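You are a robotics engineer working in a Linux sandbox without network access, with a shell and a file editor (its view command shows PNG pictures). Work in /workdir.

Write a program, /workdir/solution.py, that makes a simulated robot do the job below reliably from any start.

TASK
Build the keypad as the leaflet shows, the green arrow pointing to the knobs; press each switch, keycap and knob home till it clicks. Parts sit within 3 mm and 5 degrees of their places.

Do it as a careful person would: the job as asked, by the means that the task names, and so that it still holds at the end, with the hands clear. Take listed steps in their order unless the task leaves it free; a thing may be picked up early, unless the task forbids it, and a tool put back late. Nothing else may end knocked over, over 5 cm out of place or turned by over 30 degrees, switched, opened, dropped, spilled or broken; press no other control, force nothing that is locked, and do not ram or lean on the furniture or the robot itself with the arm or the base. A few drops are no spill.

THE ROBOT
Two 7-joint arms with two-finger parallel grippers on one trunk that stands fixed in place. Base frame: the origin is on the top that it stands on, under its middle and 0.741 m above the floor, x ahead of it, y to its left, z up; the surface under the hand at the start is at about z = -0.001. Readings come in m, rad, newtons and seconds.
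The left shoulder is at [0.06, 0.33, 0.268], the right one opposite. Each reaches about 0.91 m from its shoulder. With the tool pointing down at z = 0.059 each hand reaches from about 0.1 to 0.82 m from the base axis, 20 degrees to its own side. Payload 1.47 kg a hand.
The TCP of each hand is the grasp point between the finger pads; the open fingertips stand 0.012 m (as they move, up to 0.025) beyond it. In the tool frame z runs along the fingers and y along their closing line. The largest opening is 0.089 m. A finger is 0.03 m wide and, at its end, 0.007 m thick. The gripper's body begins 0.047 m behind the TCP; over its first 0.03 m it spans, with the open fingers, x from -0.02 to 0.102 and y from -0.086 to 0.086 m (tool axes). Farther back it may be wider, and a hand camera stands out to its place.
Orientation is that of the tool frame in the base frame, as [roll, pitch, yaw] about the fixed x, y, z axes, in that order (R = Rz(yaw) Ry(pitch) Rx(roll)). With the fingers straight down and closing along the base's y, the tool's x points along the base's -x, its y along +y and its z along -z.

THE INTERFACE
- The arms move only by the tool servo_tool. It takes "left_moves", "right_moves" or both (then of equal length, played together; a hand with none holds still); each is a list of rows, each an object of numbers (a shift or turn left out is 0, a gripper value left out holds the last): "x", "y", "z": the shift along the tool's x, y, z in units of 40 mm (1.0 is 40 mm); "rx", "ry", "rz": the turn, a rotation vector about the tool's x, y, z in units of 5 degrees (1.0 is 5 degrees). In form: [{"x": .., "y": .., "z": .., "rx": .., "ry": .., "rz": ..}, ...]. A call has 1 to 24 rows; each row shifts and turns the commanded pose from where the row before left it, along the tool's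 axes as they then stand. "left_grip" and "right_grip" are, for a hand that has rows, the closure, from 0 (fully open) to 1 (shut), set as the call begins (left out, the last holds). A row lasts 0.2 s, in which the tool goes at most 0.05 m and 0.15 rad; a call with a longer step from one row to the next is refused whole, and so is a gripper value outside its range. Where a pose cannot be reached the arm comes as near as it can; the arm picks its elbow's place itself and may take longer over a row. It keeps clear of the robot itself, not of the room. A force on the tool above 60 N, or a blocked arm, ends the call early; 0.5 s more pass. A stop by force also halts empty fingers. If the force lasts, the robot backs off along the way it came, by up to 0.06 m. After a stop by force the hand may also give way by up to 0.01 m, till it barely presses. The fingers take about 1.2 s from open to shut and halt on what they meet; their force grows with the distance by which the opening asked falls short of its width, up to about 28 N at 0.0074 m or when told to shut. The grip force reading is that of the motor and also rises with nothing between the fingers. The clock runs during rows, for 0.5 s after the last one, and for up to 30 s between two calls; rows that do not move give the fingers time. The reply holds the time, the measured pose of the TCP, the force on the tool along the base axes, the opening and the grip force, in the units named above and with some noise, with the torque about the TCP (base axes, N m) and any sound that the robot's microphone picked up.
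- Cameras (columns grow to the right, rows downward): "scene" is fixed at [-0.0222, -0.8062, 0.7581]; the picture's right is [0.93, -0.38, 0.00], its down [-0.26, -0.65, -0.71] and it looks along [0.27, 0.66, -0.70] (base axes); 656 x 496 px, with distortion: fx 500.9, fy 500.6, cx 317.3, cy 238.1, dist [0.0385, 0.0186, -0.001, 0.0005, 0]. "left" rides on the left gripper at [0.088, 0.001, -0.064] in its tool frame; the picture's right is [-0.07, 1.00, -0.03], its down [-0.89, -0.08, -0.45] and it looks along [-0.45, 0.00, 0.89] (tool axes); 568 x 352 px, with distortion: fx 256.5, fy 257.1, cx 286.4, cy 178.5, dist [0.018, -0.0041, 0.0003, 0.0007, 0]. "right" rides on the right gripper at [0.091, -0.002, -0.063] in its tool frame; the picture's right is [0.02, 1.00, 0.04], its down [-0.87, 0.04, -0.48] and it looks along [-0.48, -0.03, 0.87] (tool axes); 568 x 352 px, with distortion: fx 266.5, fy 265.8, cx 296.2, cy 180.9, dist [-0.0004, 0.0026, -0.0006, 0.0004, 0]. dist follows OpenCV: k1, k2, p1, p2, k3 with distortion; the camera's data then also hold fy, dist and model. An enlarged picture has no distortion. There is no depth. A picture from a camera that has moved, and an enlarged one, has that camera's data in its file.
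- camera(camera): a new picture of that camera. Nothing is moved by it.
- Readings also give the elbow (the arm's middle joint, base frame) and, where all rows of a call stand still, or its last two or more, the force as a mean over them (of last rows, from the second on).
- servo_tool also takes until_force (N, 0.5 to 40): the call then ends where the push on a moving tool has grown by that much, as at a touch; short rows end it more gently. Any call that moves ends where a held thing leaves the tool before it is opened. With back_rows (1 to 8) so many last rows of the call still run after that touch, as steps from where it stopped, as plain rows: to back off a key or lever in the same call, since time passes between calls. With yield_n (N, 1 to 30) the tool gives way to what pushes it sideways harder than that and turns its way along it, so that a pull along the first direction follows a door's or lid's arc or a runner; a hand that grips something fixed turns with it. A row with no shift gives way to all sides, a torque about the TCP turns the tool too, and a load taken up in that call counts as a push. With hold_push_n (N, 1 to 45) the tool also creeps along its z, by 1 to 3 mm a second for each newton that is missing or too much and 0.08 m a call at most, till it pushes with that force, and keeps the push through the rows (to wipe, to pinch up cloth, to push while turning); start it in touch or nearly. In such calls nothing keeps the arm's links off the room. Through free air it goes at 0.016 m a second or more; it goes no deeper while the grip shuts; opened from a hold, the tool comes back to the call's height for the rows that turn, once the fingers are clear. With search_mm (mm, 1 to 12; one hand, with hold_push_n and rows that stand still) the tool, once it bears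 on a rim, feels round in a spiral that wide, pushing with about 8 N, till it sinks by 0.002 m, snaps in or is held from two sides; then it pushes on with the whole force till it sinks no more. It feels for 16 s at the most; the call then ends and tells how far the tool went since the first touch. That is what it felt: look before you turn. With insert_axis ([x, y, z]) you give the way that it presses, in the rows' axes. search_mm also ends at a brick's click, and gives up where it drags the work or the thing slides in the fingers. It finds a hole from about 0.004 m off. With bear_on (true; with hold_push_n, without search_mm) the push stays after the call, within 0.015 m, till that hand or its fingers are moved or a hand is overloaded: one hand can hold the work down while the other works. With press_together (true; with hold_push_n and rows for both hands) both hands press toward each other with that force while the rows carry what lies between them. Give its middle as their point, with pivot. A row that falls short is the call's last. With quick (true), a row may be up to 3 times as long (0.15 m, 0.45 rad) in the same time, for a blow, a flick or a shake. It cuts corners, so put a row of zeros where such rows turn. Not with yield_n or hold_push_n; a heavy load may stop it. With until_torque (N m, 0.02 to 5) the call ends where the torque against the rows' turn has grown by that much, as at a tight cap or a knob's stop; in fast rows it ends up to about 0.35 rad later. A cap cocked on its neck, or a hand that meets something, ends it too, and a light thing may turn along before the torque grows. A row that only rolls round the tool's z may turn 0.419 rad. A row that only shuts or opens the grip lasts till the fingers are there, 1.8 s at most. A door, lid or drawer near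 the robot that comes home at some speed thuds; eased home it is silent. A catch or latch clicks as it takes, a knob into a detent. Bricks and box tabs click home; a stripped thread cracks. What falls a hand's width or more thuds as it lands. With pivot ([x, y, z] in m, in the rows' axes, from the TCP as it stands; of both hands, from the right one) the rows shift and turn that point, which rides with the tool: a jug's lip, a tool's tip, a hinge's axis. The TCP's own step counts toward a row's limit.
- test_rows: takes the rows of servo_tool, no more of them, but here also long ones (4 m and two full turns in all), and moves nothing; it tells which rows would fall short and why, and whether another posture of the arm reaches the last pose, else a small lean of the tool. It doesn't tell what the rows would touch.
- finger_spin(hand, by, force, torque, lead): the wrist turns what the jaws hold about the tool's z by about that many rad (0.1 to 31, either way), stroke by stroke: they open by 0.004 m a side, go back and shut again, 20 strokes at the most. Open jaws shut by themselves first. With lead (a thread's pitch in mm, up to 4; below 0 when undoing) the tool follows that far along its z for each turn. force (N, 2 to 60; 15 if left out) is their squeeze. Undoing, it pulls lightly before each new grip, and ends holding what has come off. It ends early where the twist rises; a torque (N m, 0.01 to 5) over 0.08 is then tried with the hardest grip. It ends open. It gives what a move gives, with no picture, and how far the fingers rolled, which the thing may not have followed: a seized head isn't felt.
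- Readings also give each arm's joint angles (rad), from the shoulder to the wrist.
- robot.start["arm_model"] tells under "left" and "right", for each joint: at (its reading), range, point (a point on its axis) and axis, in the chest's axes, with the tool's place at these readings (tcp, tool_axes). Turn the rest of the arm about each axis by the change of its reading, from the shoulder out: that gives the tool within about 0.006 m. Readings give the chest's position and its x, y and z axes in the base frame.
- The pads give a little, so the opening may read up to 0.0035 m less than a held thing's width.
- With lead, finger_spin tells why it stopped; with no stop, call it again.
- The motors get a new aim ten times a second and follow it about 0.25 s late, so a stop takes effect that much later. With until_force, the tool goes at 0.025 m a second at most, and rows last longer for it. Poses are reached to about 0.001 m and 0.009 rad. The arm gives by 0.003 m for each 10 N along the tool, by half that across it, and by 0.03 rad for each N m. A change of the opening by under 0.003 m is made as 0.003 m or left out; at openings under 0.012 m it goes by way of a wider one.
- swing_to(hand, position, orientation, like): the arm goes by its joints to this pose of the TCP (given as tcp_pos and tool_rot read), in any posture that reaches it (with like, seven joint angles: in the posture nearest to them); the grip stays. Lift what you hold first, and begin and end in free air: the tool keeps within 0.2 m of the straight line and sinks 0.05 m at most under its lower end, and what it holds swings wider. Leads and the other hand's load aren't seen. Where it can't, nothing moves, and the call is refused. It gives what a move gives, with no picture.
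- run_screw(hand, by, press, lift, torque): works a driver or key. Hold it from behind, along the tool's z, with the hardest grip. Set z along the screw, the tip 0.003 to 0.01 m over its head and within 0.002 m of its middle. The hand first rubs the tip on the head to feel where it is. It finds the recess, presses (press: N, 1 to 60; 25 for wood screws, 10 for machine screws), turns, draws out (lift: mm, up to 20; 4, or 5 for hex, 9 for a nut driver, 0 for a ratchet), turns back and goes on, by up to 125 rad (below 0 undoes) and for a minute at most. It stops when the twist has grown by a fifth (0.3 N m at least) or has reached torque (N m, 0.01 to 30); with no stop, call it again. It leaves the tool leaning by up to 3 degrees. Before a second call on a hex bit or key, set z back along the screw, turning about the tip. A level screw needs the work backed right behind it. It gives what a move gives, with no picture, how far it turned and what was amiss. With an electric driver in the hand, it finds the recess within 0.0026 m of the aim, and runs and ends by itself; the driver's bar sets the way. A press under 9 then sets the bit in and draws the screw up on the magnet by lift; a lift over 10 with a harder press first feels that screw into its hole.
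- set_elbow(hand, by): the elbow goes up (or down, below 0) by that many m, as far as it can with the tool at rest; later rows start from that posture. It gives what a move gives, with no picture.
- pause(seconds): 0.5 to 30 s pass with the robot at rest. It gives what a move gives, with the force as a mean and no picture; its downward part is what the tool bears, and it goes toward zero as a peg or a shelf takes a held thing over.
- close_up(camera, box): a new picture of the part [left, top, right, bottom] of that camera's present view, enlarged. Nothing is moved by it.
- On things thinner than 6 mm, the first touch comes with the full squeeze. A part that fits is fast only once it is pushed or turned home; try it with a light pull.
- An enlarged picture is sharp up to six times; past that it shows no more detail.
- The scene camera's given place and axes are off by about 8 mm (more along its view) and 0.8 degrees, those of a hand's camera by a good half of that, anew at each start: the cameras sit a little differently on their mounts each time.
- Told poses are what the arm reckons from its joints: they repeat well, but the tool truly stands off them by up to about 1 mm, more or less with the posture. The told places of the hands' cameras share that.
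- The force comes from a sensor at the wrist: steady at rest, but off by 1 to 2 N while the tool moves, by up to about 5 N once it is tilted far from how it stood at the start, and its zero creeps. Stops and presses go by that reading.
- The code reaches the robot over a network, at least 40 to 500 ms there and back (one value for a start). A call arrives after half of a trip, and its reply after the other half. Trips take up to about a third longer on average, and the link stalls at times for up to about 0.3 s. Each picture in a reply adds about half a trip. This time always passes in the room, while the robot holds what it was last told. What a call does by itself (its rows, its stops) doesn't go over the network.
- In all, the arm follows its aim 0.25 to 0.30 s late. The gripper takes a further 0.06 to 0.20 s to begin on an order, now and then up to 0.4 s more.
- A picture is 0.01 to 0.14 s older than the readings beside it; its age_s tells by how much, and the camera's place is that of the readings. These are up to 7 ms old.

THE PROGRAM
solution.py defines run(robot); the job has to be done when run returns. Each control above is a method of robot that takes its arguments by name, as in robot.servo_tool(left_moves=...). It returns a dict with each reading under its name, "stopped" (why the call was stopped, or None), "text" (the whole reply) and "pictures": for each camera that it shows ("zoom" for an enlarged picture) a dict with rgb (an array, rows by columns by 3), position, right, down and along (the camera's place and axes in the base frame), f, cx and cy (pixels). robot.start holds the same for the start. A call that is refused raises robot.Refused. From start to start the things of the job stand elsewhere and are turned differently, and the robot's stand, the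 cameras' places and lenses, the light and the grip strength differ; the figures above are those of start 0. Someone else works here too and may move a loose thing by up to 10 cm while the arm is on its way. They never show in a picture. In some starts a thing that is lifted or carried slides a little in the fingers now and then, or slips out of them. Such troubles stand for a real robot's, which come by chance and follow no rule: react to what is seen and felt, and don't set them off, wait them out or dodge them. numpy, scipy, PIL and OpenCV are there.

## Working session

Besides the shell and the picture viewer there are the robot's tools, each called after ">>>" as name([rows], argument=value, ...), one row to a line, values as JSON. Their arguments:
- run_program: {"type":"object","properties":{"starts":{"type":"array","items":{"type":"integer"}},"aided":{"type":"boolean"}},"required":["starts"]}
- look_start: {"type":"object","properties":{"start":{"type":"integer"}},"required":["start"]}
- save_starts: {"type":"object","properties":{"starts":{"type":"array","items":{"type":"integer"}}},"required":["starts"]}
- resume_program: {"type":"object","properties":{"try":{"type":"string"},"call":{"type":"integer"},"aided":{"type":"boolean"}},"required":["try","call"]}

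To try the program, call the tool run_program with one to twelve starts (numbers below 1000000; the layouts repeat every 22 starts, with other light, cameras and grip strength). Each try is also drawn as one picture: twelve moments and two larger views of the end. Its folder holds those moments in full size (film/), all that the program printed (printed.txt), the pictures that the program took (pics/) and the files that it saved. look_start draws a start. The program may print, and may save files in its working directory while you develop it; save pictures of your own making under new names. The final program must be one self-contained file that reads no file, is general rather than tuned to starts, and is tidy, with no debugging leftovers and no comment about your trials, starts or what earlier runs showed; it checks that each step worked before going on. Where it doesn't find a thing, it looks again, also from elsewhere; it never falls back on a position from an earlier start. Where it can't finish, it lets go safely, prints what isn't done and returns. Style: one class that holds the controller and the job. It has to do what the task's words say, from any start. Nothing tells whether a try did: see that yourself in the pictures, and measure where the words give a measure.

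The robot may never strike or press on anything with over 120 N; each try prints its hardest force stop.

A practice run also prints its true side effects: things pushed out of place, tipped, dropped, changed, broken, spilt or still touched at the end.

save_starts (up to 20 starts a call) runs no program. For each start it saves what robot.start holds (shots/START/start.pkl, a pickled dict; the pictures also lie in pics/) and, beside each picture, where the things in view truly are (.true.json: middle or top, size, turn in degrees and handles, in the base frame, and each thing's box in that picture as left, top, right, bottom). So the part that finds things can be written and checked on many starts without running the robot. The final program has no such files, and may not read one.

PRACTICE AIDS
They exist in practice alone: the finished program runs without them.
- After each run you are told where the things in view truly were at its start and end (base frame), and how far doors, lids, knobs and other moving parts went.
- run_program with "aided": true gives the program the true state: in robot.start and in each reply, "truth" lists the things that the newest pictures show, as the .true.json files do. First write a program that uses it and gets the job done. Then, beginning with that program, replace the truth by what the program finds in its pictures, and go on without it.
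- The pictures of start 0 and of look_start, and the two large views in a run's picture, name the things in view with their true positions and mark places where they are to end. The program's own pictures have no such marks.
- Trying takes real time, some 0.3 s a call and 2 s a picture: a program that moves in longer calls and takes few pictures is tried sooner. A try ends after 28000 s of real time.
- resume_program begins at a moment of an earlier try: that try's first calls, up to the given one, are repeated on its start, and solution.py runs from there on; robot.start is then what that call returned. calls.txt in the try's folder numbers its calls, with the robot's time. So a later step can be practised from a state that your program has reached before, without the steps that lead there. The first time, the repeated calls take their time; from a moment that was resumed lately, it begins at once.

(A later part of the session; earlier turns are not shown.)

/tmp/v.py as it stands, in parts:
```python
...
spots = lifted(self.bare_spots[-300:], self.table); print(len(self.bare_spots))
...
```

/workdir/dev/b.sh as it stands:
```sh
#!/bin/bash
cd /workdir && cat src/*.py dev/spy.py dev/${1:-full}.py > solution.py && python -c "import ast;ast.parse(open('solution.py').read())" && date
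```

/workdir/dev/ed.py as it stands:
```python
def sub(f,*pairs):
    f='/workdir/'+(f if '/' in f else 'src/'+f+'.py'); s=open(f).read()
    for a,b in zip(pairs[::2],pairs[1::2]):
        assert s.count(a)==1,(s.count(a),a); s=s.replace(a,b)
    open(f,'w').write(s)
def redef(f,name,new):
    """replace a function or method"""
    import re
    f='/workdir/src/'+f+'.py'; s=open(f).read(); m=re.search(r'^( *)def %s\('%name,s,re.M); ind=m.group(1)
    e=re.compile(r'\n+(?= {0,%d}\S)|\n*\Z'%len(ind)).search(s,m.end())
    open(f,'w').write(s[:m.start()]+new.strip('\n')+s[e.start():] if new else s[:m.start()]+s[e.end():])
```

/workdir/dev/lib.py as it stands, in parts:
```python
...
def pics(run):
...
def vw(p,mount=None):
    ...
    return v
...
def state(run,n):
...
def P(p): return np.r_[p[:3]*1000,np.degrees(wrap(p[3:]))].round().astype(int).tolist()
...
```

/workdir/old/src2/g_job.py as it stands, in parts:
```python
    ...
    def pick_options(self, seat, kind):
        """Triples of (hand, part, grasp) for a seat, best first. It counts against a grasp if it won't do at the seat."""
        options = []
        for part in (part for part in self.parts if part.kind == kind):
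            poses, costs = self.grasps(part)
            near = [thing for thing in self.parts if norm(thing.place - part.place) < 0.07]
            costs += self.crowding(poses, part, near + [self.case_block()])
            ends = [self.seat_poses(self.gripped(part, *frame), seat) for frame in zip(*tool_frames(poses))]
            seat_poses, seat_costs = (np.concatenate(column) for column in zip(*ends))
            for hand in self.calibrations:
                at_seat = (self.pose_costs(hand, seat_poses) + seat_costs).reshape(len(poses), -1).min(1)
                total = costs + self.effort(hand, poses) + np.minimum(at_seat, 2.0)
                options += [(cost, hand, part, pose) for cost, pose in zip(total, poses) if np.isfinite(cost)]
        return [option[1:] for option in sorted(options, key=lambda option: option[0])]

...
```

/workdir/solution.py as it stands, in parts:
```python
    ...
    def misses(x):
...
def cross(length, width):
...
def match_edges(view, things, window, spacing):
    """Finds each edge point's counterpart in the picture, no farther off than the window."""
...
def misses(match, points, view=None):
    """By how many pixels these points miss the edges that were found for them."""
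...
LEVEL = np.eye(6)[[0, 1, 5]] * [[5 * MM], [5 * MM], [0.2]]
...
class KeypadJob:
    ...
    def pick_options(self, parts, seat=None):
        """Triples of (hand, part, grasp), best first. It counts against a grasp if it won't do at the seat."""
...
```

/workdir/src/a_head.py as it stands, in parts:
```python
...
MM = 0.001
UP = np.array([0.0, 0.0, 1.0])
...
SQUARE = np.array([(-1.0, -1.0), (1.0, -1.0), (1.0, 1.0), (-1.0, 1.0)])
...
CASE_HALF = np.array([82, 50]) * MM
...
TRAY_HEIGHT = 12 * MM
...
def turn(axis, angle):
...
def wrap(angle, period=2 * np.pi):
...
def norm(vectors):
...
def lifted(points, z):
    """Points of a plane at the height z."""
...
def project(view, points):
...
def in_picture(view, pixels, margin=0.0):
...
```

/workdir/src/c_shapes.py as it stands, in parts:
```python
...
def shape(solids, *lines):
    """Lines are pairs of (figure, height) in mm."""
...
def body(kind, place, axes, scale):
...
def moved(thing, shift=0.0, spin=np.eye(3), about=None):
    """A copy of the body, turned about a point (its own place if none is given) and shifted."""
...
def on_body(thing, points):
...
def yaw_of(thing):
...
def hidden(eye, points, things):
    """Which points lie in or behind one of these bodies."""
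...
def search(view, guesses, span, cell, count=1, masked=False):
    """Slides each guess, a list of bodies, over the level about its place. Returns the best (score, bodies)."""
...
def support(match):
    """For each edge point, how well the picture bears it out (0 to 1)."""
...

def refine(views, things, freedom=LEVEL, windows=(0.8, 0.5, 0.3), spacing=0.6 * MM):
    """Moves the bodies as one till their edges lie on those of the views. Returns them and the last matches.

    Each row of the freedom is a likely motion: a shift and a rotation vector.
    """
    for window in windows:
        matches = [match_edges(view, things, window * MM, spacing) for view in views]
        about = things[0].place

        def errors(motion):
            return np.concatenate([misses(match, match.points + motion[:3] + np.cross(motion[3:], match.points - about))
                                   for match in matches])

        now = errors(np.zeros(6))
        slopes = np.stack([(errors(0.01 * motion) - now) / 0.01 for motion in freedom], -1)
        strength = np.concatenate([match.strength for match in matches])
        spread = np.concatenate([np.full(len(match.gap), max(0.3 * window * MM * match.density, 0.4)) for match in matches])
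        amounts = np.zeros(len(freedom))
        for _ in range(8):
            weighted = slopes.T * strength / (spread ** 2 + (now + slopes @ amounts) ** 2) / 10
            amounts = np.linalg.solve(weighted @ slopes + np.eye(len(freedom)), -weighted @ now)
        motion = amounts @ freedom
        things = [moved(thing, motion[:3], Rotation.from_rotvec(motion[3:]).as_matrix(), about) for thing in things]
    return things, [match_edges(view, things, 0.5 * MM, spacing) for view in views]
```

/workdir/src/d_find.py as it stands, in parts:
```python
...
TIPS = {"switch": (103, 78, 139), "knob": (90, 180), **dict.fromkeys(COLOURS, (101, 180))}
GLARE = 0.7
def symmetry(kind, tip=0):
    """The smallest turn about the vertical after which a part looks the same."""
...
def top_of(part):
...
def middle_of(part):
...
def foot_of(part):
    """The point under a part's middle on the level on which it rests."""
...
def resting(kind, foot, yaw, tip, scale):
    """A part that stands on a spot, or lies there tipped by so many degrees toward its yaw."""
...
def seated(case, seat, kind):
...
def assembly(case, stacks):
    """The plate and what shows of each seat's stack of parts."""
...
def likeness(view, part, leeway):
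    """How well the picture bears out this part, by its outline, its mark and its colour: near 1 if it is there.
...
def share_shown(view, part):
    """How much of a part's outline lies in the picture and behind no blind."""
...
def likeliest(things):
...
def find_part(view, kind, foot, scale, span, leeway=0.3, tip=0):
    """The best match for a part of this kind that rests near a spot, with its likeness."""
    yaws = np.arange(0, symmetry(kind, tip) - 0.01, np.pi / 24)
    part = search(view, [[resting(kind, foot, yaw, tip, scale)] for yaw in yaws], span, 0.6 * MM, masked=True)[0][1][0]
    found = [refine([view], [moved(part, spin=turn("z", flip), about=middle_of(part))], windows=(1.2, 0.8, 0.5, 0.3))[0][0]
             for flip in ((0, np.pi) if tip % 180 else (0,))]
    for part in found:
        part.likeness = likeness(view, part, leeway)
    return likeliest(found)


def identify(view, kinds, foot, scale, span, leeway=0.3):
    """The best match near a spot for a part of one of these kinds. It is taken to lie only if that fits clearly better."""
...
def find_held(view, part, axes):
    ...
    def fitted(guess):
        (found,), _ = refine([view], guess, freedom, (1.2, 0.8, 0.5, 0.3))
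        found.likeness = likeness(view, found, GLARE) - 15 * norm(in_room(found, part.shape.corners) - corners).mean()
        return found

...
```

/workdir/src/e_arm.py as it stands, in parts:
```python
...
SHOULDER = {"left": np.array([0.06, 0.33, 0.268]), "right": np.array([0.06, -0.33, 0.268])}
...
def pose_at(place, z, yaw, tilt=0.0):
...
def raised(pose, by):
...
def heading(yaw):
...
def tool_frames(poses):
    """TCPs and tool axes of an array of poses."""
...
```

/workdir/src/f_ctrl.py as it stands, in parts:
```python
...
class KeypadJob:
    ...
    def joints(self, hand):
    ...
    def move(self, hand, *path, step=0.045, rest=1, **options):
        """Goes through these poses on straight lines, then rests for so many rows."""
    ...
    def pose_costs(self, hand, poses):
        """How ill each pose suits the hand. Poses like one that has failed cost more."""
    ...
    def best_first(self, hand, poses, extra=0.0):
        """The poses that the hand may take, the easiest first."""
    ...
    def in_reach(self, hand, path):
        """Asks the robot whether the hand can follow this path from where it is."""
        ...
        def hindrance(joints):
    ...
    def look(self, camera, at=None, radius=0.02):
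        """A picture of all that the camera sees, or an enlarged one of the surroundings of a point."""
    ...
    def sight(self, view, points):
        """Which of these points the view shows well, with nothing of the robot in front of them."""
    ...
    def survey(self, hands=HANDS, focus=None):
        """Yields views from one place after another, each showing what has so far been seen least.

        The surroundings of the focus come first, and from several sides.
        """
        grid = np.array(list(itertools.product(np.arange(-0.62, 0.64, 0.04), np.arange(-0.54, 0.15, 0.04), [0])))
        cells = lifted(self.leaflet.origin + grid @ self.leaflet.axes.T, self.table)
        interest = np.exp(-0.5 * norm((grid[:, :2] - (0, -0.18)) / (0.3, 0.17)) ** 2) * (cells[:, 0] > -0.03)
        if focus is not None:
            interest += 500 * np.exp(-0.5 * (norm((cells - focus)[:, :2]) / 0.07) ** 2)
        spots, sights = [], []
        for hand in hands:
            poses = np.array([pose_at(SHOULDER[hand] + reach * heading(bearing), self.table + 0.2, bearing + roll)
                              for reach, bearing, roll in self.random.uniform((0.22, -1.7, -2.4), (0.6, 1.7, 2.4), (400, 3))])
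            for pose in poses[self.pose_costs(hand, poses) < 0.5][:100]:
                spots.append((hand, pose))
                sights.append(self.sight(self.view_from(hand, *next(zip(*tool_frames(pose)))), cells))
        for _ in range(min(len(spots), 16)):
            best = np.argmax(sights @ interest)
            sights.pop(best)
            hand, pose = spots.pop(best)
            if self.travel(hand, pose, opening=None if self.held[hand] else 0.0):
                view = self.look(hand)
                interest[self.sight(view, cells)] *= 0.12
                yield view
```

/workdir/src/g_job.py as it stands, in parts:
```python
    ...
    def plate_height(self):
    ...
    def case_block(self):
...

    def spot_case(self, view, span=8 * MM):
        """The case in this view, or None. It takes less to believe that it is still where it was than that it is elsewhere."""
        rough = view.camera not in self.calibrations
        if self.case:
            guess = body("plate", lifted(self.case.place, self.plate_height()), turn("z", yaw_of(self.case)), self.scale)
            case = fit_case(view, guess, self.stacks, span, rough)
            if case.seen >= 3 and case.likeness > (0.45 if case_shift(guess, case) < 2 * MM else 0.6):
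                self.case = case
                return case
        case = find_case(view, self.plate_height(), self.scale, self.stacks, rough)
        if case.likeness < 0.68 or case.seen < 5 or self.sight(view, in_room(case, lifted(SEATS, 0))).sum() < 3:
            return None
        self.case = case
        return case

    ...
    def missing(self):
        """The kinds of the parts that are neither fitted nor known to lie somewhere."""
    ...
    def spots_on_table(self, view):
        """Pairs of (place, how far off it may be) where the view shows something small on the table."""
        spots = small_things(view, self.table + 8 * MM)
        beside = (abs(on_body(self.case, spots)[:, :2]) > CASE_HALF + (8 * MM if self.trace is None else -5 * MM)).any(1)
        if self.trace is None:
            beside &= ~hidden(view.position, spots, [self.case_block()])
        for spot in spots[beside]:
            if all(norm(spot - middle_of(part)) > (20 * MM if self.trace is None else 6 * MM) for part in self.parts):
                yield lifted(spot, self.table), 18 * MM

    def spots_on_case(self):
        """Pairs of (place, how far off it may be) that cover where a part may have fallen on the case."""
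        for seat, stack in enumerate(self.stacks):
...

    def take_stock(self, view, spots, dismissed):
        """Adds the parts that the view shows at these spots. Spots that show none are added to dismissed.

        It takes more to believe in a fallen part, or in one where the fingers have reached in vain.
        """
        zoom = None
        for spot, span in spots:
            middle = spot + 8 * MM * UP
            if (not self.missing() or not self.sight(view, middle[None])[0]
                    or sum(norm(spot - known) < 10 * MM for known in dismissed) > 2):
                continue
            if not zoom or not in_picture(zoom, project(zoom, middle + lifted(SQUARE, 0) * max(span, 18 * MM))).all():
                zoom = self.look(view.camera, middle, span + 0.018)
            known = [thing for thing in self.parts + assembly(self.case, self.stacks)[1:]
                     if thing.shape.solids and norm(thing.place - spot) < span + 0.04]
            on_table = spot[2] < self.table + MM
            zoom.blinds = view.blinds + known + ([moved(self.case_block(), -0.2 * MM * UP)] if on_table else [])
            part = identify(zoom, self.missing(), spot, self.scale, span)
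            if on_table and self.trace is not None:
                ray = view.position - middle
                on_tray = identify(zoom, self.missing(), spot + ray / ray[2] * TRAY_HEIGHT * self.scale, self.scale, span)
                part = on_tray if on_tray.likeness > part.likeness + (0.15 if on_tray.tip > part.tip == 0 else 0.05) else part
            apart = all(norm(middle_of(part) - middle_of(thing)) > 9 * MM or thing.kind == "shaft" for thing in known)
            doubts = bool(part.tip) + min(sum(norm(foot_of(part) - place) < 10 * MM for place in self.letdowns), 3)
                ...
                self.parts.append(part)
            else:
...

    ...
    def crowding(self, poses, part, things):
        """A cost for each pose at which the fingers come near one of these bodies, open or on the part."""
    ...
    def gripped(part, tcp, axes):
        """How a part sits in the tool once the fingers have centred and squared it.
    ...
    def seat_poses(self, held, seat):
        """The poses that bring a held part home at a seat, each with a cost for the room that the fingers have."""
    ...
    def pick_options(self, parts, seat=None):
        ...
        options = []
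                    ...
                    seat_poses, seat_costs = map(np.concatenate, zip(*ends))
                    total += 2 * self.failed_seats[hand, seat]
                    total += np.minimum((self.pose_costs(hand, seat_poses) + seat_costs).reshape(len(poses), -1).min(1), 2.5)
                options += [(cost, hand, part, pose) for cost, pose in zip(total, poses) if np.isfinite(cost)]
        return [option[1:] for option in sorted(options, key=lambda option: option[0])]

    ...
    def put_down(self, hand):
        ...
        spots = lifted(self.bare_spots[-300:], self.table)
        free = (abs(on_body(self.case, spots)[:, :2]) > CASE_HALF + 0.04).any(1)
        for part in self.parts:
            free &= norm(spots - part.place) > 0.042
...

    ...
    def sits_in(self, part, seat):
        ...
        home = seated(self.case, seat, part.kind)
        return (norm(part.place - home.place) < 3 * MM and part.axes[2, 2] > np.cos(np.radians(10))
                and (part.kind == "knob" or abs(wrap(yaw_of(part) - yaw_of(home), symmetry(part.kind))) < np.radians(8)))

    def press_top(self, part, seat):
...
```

```bash
cd /workdir && sed -i "s/sub('\([a-g]_[a-z]*\)\.py'/sub('\1'/" /tmp/e.py && cat >> /tmp/e.py <<'E'
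sub('g_job','''        if seen.likeness < 0.75:
            self.letdowns.append(foot_of(part))
        if seen.likeness < 0.55 or abs(seen.tip - part.tip) > 30 or abs(twist) > np.radians(30):
''','''        changed = abs(seen.tip - part.tip) > 30 or abs(twist) > np.radians(30)
        if seen.likeness < 0.75:
            self.letdowns.append(foot_of(part))
        elif changed:
            self.parts.append(seen)
        if seen.likeness < 0.55 or changed:
''')
E
python /tmp/e.py; awk 'length>120{print FILENAME":"FNR": "$0}' src/*.py
```

```text
src/c_shapes.py:211:         gap = offsets[3:-3][best[1]] + 0.25 * np.clip((after - before) / (2 * here - after - before + 1e-6), -1, 1)[best]
src/c_shapes.py:246:         spread = np.concatenate([np.full(len(match.gap), max(0.3 * window * MM * match.density, 0.4)) for match in matches])
src/d_find.py:88:     shares = [np.average(support(match)[group], weights=weights[group]) for group in (on_mark, ~on_mark) if group.sum() > 5]
src/d_find.py:106:     found = [refine([view], [moved(part, spin=turn("z", flip), about=middle_of(part))], windows=(1.2, 0.8, 0.5, 0.3))[0][0]
src/d_find.py:114:     """The best match near a spot for a part of one of these kinds. It is taken to lie only if that fits clearly better."""
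src/d_find.py:115:     found = sorted((find_part(view, kind, foot, scale, span, leeway) for kind in kinds), key=lambda part: -part.likeness)
src/d_find.py:116:     found += [find_part(view, part.kind, foot, scale, span, leeway, tip) for part in found[:2] for tip in TIPS[part.kind]]
src/d_find.py:146:     xx, xy, yy = (cv2.GaussianBlur(shown * product.sum(2) / power, (0, 0), 6) for product in (gx * gx, gx * gy, gy * gy))
src/e_arm.py:34:                  *(rod for y in (330, -330) for rod in [(78, y, 60, 55, y, 178, 67), (60, y, 178, 60, y, 266, 67)])]) * MM
src/f_ctrl.py:102:         """Goes straight to a pose, the last stretch at this pace for each row, but stops at a touch. Returns whether it did."""
src/f_ctrl.py:106:         return self.move(hand, *(goal - way * rest / length for rest in left), goal, step=5 * MM, rest=0, until_force=4.0)
src/f_ctrl.py:138:             self.move(hand, next((goal for goal in goals if self.in_reach(hand, np.linspace(start, goal, 5))), over), step=0.02)
src/f_ctrl.py:144:         """For each posture, the room that it has to spare, and a cost for coming near anything or near a joint's end."""
src/f_ctrl.py:200:         poses = np.concatenate([np.linspace(paths[:, leg], paths[:, leg + 1], 13 if leg < 2 else 5, axis=1)[:, bool(leg):]
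src/f_ctrl.py:241:         for spot in self.best_first(hand, spots, np.where(costs < hindrance(self.joints(hand)) - 0.3, costs, np.inf))[:6]:
src/f_ctrl.py:349:                               for reach, bearing, roll in self.random.uniform((0.22, -1.7, -2.4), (0.6, 1.7, 2.4), (400, 3))])
src/g_job.py:11:         """The case in this view, or None. It takes less to believe that it is still where it was than that it is elsewhere."""
src/g_job.py:14:             guess = body("plate", lifted(self.case.place, self.plate_height()), turn("z", yaw_of(self.case)), self.scale)
src/g_job.py:95:         beside = (abs(on_body(self.case, spots)[:, :2]) > CASE_HALF + (8 * MM if self.trace is None else -5 * MM)).any(1)
src/g_job.py:133:                 on_tray = identify(zoom, self.missing(), spot + ray / ray[2] * TRAY_HEIGHT * self.scale, self.scale, span)
src/g_job.py:134:                 part = on_tray if on_tray.likeness > part.likeness + (0.15 if on_tray.tip > part.tip == 0 else 0.05) else part
src/g_job.py:137:             if part.likeness > 0.64 + 0.05 * max(doubts - self.vain_searches, 0) and apart and share_shown(zoom, part) > 0.6:
src/g_job.py:231:             near = [thing for thing in self.parts + assembly(self.case, self.stacks) if norm(thing.place - part.place) < 0.07]
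src/g_job.py:234:             ends = [] if seat is None else [self.seat_poses(self.gripped(part, *frame), seat) for frame in zip(*tool_frames(poses))]
src/g_job.py:240:                     total += np.minimum((self.pose_costs(hand, seat_poses) + seat_costs).reshape(len(poses), -1).min(1), 2.5)
src/g_job.py:260:         """Takes the hand that is better placed, shut, to above the best of these poses. Returns it and the pose's index.
src/g_job.py:273:         others = [thing for thing in self.parts + assembly(self.case, self.stacks) + [self.case_block()] if thing is not part]
src/g_job.py:364:         """Stands the held part on a bare spot of the table where it is easy to take again, square to the case if it can."""
src/g_job.py:412:             entry = top_of(seated(self.case, seat, self.stacks[seat][-1])) - seated(self.case, seat, self.held[hand].kind).place
src/g_job.py:445:         """Sinks the lined-up part, feels for the way in if it stands on a rim, and presses it. Returns whether it went in."""
src/g_job.py:490:                 and (part.kind == "knob" or abs(wrap(yaw_of(part) - yaw_of(home), symmetry(part.kind))) < np.radians(8)))
src/g_job.py:501:         seen = find_part(self.look(hand, middle_of(home), 0.022), part.kind, home.place + MM * UP, self.scale, 4 * MM, GLARE)
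```

```bash
cd /workdir && cat > /tmp/e.py <<'E'
exec(open('/workdir/dev/ed.py').read())
sub('c_shapes',
'''        gap = offsets[3:-3][best[1]] + 0.25 * np.clip((after - before) / (2 * here - after - before + 1e-6), -1, 1)[best]
''','''        fraction = np.clip((after - before) / (2 * here - after - before + 1e-6), -1, 1)[best]
        gap = offsets[3:-3][best[1]] + 0.25 * fraction
''',
'''        spread = np.concatenate([np.full(len(match.gap), max(0.3 * window * MM * match.density, 0.4)) for match in matches])
''','''        density = np.concatenate([np.full(len(match.gap), match.density) for match in matches])
        spread = np.maximum(0.3 * window * MM * density, 0.4)
''')
sub('d_find',
'''    shares = [np.average(support(match)[group], weights=weights[group]) for group in (on_mark, ~on_mark) if group.sum() > 5]
''','''    shares = [np.average(support(match)[group], weights=weights[group])
              for group in (on_mark, ~on_mark) if group.sum() > 5]
''',
'''    part = search(view, [[resting(kind, foot, yaw, tip, scale)] for yaw in yaws], span, 0.6 * MM, masked=True)[0][1][0]
    found = [refine([view], [moved(part, spin=turn("z", flip), about=middle_of(part))], windows=(1.2, 0.8, 0.5, 0.3))[0][0]
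             for flip in ((0, np.pi) if tip % 180 else (0,))]
    for part in found:
        part.likeness = likeness(view, part, leeway)
    return likeliest(found)
''','''    guess = search(view, [[resting(kind, foot, yaw, tip, scale)] for yaw in yaws], span, 0.6 * MM, masked=True)[0][1][0]
    found = []
    for flip in (0, np.pi) if tip % 180 else (0,):
        (part,), _ = refine([view], [moved(guess, spin=turn("z", flip), about=middle_of(guess))])
        part.likeness = likeness(view, part, leeway)
        found.append(part)
    return likeliest(found)
''',
'''(found,), _ = refine([view], guess, freedom, (1.2, 0.8, 0.5, 0.3))''','''(found,), _ = refine([view], guess, freedom)''',
'''    """The best match near a spot for a part of one of these kinds. It is taken to lie only if that fits clearly better."""
    found = sorted((find_part(view, kind, foot, scale, span, leeway) for kind in kinds), key=lambda part: -part.likeness)
    found += [find_part(view, part.kind, foot, scale, span, leeway, tip) for part in found[:2] for tip in TIPS[part.kind]]
''','''    """The best match near a spot among these kinds. A part is taken to lie only if that fits clearly better."""
    found = [find_part(view, kind, foot, scale, span, leeway) for kind in kinds]
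    for part in sorted(found, key=lambda part: -part.likeness)[:2]:
        found += [find_part(view, part.kind, foot, scale, span, leeway, tip) for tip in TIPS[part.kind]]
''',
'''    xx, xy, yy = (cv2.GaussianBlur(shown * product.sum(2) / power, (0, 0), 6) for product in (gx * gx, gx * gy, gy * gy))
''','''    xx, xy, yy = (cv2.GaussianBlur(shown * product.sum(2) / power, (0, 0), 6)
                  for product in (gx * gx, gx * gy, gy * gy))
''')
sub('c_shapes','windows=(0.8, 0.5, 0.3)','windows=(1.2, 0.8, 0.5, 0.3)')
sub('e_arm','''                 *(rod for y in (330, -330) for rod in [(78, y, 60, 55, y, 178, 67), (60, y, 178, 60, y, 266, 67)])]) * MM
''','''                 (78, 330, 60, 55, 330, 178, 67), (60, 330, 178, 60, 330, 266, 67),
                 (78, -330, 60, 55, -330, 178, 67), (60, -330, 178, 60, -330, 266, 67)]) * MM
''')
sub('f_ctrl',
'''        """Goes straight to a pose, the last stretch at this pace for each row, but stops at a touch. Returns whether it did."""
''','''        """Goes straight to a pose, the last stretch at this pace for each row. Returns whether a touch stopped it."""
''',
'''        return self.move(hand, *(goal - way * rest / length for rest in left), goal, step=5 * MM, rest=0, until_force=4.0)
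''','''        path = [goal - way * rest / length for rest in left]
        return self.move(hand, *path, goal, step=5 * MM, rest=0, until_force=4.0)
''',
'''            self.move(hand, next((goal for goal in goals if self.in_reach(hand, np.linspace(start, goal, 5))), over), step=0.02)
''','''            goal = next((goal for goal in goals if self.in_reach(hand, np.linspace(start, goal, 5))), over)
            self.move(hand, goal, step=0.02)
''',
'''"""For each posture, the room that it has to spare, and a cost for coming near anything or near a joint's end."""''',
'''"""For each posture, the room that it has to spare, and a cost for coming near anything or a joint's end."""''',
'''        poses = np.concatenate([np.linspace(paths[:, leg], paths[:, leg + 1], 13 if leg < 2 else 5, axis=1)[:, bool(leg):]
                                for leg in range(len(stops) + 1)], axis=1)
''','''        legs = [np.linspace(paths[:, k], paths[:, k + 1], 13 if k < 2 else 5, axis=1) for k in range(len(stops) + 1)]
        poses = np.concatenate([paths[:, :1]] + [leg[:, 1:] for leg in legs], axis=1)
''',
'''        for spot in self.best_first(hand, spots, np.where(costs < hindrance(self.joints(hand)) - 0.3, costs, np.inf))[:6]:
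''','''        costs[costs >= hindrance(self.joints(hand)) - 0.3] = np.inf
        for spot in self.best_first(hand, spots, costs)[:6]:
''',
'''            poses = np.array([pose_at(SHOULDER[hand] + reach * heading(bearing), self.table + 0.2, bearing + roll)
                              for reach, bearing, roll in self.random.uniform((0.22, -1.7, -2.4), (0.6, 1.7, 2.4), (400, 3))])
''','''            draws = self.random.uniform((0.22, -1.7, -2.4), (0.6, 1.7, 2.4), (400, 3))
            poses = np.array([pose_at(SHOULDER[hand] + reach * heading(bearing), self.table + 0.2, bearing + roll)
                              for reach, bearing, roll in draws])
''')
sub('g_job',
'''        """The case in this view, or None. It takes less to believe that it is still where it was than that it is elsewhere."""
''','''        """The case in this view, or None. It takes less to believe that it has stayed than that it has moved."""
''',
'''            guess = body("plate", lifted(self.case.place, self.plate_height()), turn("z", yaw_of(self.case)), self.scale)
''','''            place = lifted(self.case.place, self.plate_height())
            guess = body("plate", place, turn("z", yaw_of(self.case)), self.scale)
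''',
'''        beside = (abs(on_body(self.case, spots)[:, :2]) > CASE_HALF + (8 * MM if self.trace is None else -5 * MM)).any(1)
        if self.trace is None:
            beside &= ~hidden(view.position, spots, [self.case_block()])
        for spot in spots[beside]:
            if all(norm(spot - middle_of(part)) > (20 * MM if self.trace is None else 6 * MM) for part in self.parts):
''','''        if self.trace is None:
            beside = self.off_case(spots, 8 * MM) & ~hidden(view.position, spots, [self.case_block()])
            apart = 20 * MM
        else:
            beside, apart = self.off_case(spots, -5 * MM), 6 * MM
        for spot in spots[beside]:
            if all(norm(spot - middle_of(part)) > apart for part in self.parts):
''',
'''    def spot_case(self''','''    def off_case(self, spots, margin):
        return (abs(on_body(self.case, spots)[:, :2]) > CASE_HALF + margin).any(1)

    def bodies_near(self, spot, radius):
        """The loose and the fitted parts round a spot."""
        return [thing for thing in self.parts + assembly(self.case, self.stacks)
                if thing.shape.solids and norm(thing.place - spot) < radius]

    def spot_case(self''',
'''        free = (abs(on_body(self.case, spots)[:, :2]) > CASE_HALF + 0.04).any(1)
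''','''        free = self.off_case(spots, 0.04)
''',
'''            near = [thing for thing in self.parts + assembly(self.case, self.stacks) if norm(thing.place - part.place) < 0.07]
            costs += self.crowding(poses, part, near + [self.case_block()])
''','''            costs += self.crowding(poses, part, self.bodies_near(part.place, 0.07) + [self.case_block()])
''',
'''            ends = [] if seat is None else [self.seat_poses(self.gripped(part, *frame), seat) for frame in zip(*tool_frames(poses))]
''','''            ends = [self.seat_poses(self.gripped(part, *frame), seat)
                    for frame in zip(*tool_frames(poses)) if seat is not None]
''',
'''                    total += 2 * self.failed_seats[hand, seat]
                    total += np.minimum((self.pose_costs(hand, seat_poses) + seat_costs).reshape(len(poses), -1).min(1), 2.5)
''','''                    at_seat = (self.pose_costs(hand, seat_poses) + seat_costs).reshape(len(poses), -1).min(1)
                    total += np.minimum(at_seat, 2.5) + 2 * self.failed_seats[hand, seat]
''',
'''        """Takes the hand that is better placed, shut, to above the best of these poses. Returns it and the pose's index.
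''','''        """Takes the better placed hand, shut, to above the best of these poses. Returns it and the pose's index.
''',
'''        others = [thing for thing in self.parts + assembly(self.case, self.stacks) + [self.case_block()] if thing is not part]
''','''        others = [thing for thing in self.bodies_near(part.place, 0.1) + [self.case_block()] if thing is not part]
''',
'''        """Stands the held part on a bare spot of the table where it is easy to take again, square to the case if it can."""
''','''        """Stands the held part on a bare spot where it is easy to take again, square to the case if it can."""
''',
'''            entry = top_of(seated(self.case, seat, self.stacks[seat][-1])) - seated(self.case, seat, self.held[hand].kind).place
            ready = raised(home, entry[2] + 2.5 * MM)
''','''            entry = top_of(seated(self.case, seat, self.stacks[seat][-1]))
            ready = raised(home, (entry - seated(self.case, seat, self.held[hand].kind).place)[2] + 2.5 * MM)
''',
'''        """Sinks the lined-up part, feels for the way in if it stands on a rim, and presses it. Returns whether it went in."""
''','''        """Sinks the lined-up part, feels for the way in if need be, and presses it. Returns whether it went in."""
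''',
'''        return (norm(part.place - home.place) < 3 * MM and part.axes[2, 2] > np.cos(np.radians(10))
                and (part.kind == "knob" or abs(wrap(yaw_of(part) - yaw_of(home), symmetry(part.kind))) < np.radians(8)))
''','''        twist = wrap(yaw_of(part) - yaw_of(home), symmetry(part.kind))
        return (norm(part.place - home.place) < 3 * MM and part.axes[2, 2] > np.cos(np.radians(10))
                and abs(twist) < np.radians(8))
''',
'''        seen = find_part(self.look(hand, middle_of(home), 0.022), part.kind, home.place + MM * UP, self.scale, 4 * MM, GLARE)
''','''        view = self.look(hand, middle_of(home), 0.022)
        seen = find_part(view, part.kind, home.place + MM * UP, self.scale, 4 * MM, GLARE)
''')
redef('g_job','take_stock','''
    def part_at(self, view, spot, span):
        """The missing part that an enlarged view shows near a spot, or None.

        It takes more to believe in a fallen part, or in one where the fingers have reached in vain.
        """
        known = self.bodies_near(spot, span + 0.04)
        on_table = spot[2] < self.table + MM
        view.blinds = view.told.blinds + known + ([moved(self.case_block(), -0.2 * MM * UP)] if on_table else [])
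        part = identify(view, self.missing(), spot, self.scale, span)
        if on_table and self.trace is not None:
            ray = view.position - spot - 8 * MM * UP
            on_tray = identify(view, self.missing(), spot + ray / ray[2] * TRAY_HEIGHT * self.scale, self.scale, span)
            if on_tray.likeness > part.likeness + (0.15 if on_tray.tip and not part.tip else 0.05):
                part = on_tray
        apart = all(norm(middle_of(part) - middle_of(thing)) > 9 * MM or thing.kind == "shaft" for thing in known)
        doubts = bool(part.tip) + min(count_near(self.letdowns, foot_of(part)), 3) - self.vain_searches
        believed = part.likeness > 0.64 + 0.05 * max(doubts, 0) and share_shown(view, part) > 0.6
        return part if believed and apart else None

    def take_stock(self, view, spots, dismissed):
        """Adds the parts that the view shows at these spots. Spots that show none are added to dismissed."""
        zoom = None
        for spot, span in spots:
            middle = spot + 8 * MM * UP
            if not self.missing() or not self.sight(view, middle[None])[0] or count_near(dismissed, spot) > 2:
                continue
            if not zoom or not in_picture(zoom, project(zoom, middle + lifted(SQUARE, 0) * max(span, 18 * MM))).all():
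                zoom = self.look(view.camera, middle, span + 0.018)
            part = self.part_at(zoom, spot, span)
            if part:
                self.parts.append(part)
            else:
                dismissed.append(spot)
''')
E
python /tmp/e.py; awk 'length>120{print FILENAME":"FNR": "$0}' src/*.py; grep -n "refine(" src/*.py; grep -n "search(" src/*.py;  python -m pyflakes --version
```

```text
src/c_shapes.py:231:def refine(views, things, freedom=LEVEL, windows=(1.2, 0.8, 0.5, 0.3), spacing=0.6 * MM):
src/d_find.py:109:        (part,), _ = refine([view], [moved(guess, spin=turn("z", flip), about=middle_of(guess))])
src/d_find.py:130:        (found,), _ = refine([view], guess, freedom)
src/d_find.py:188:    things, (match,) = refine([view], assembly(body("plate", place, found.axes, case.scale), stacks), freedom,
src/c_shapes.py:159:def search(view, guesses, span, cell, count=1, masked=False):
src/d_find.py:106:    guess = search(view, [[resting(kind, foot, yaw, tip, scale)] for yaw in yaws], span, 0.6 * MM, masked=True)[0][1][0]
src/d_find.py:140:        best = likeliest([best, fitted(search(view, guesses, 9 * MM, 0.5 * MM)[0][1])])
src/d_find.py:185:    found = search(view, guesses, span, MM)[0][1][0]
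src/d_find.py:199:                for _, things in search(view, guesses, 0.3, 3 * MM, count=2) for flip in (0, np.pi)),
python3.13: No module named pyflakes
```

```bash
cd /workdir && cat > /tmp/e.py <<'E'
exec(open('/workdir/dev/ed.py').read())
redef('c_shapes','refine','''
def refine(view, things, freedom=LEVEL, windows=(1.2, 0.8, 0.5, 0.3), spacing=0.6 * MM):
    """Moves the bodies as one till their edges lie on those of the view, within ever smaller windows (in mm).

    Each row of the freedom is a likely motion: a shift and a rotation vector.
    """
    for window in windows:
        match = match_edges(view, things, window * MM, spacing)
        about = things[0].place
        now = misses(match, match.points)
        nudged = [match.points + motion[:3] + np.cross(motion[3:], match.points - about) for motion in 0.01 * freedom]
        slopes = np.stack([(misses(match, points) - now) / 0.01 for points in nudged], -1)
        spread = max(0.3 * window * MM * match.density, 0.4)
        amounts = np.zeros(len(freedom))
        for _ in range(8):
            weighted = slopes.T * match.strength / (spread ** 2 + (now + slopes @ amounts) ** 2) / 10
            amounts = np.linalg.solve(weighted @ slopes + np.eye(len(freedom)), -weighted @ now)
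        motion = amounts @ freedom
        things = [moved(thing, motion[:3], Rotation.from_rotvec(motion[3:]).as_matrix(), about) for thing in things]
    return things
''')
sub('d_find','''(part,), _ = refine([view], [moved(guess, spin=turn("z", flip), about=middle_of(guess))])''','''part = refine(view, [moved(guess, spin=turn("z", flip), about=middle_of(guess))])[0]''',
'(found,), _ = refine([view], guess, freedom)','found = refine(view, guess, freedom)[0]',
'''    things, (match,) = refine([view], assembly(body("plate", place, found.axes, case.scale), stacks), freedom,
                              (1.5, 1.0, 0.6, 0.5), 1.2 * MM)
''','''    things = assembly(body("plate", place, found.axes, case.scale), stacks)
    things = refine(view, things, freedom, (1.5, 1.0, 0.6, 0.5), 1.2 * MM)
    match = match_edges(view, things, 0.5 * MM, 1.2 * MM)
''')
E
python /tmp/e.py; cat > dev/lint.py <<'E'
import ast,re,builtins,sys,symtable
s=open('/workdir/solution.py').read(); t=ast.parse(s)
names=[n.name for n in ast.walk(t) if isinstance(n,ast.FunctionDef)]+[x.id for n in t.body if isinstance(n,ast.Assign) for g in n.targets for x in ast.walk(g) if isinstance(x,ast.Name)]
print('unused',[n for n in names if len(re.findall(r'\b%s\b'%n,s))<2])
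top=symtable.symtable(s,'s','exec'); G={x.get_name() for x in top.get_symbols() if x.is_assigned() or x.is_imported()}|set(dir(builtins))
def walk(tb):
    for x in tb.get_symbols():
        if x.is_global() and x.get_name() not in G: print('undefined',tb.get_name(),x.get_name())
    for c in tb.get_children(): walk(c)
walk(top)
attrs=set(re.findall(r'self\.(\w+)',s)); cls=[n for n in t.body if isinstance(n,ast.ClassDef)][0]
d={n.name for n in cls.body if isinstance(n,ast.FunctionDef)}|{x.attr for x in ast.walk(cls.body[1]) if isinstance(x,ast.Attribute) and isinstance(x.ctx,ast.Store)}
print('attrs',attrs-d, 'lines',s.count('\n'),'long',sum(len(l)>120 for l in s.split('\n')))
E
cat src/*.py > solution.py; python dev/lint.py; cat > /tmp/a.py <<'E'
exec(open('/workdir/dev/lib.py').read())
ps={p['n']:p for p in pics('025_start65')}
j=state('025_start65',163)
T=np.array([.358,.046,j.case.place[2]])
for n in (172,174,192,194,197):
    b=j.part_at(vw(ps[n]),T+(.01,0,0),.028); print(n,b and (b.likeness,b.tip,foot_of(b),np.degrees(yaw_of(b))))
ps={p['n']:p for p in pics('025_start28')}
j=state('025_start28',580)
for n in (606,625):
    b=j.part_at(vw(ps[n]),np.array([.343,.13,j.case.place[2]]),.028); print(n,b and (b.likeness,b.tip,foot_of(b),np.degrees(yaw_of(b))))
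j.parts.append(b); print([(h,P(p)) for h,_,p in j.pick_options([b])])
E
python /tmp/a.py
```

```text
unused ['__init__']
attrs set() lines 1938 long 0
172 (np.float64(0.694801861739579), 90, array([0.358, 0.046, 0.013]), np.float64(108.26234520535591))
174 None
192 None
194 None
197 None
606 (np.float64(0.7870773219173224), 90, array([0.344, 0.131, 0.023]), np.float64(173.37475078449353))
625 (np.float64(0.8227971131153421), 90, array([0.344, 0.131, 0.023]), np.float64(171.65113357360462))
[]
```

```bash
cd /workdir && dev/b.sh full
```

```text
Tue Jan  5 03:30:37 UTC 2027
```

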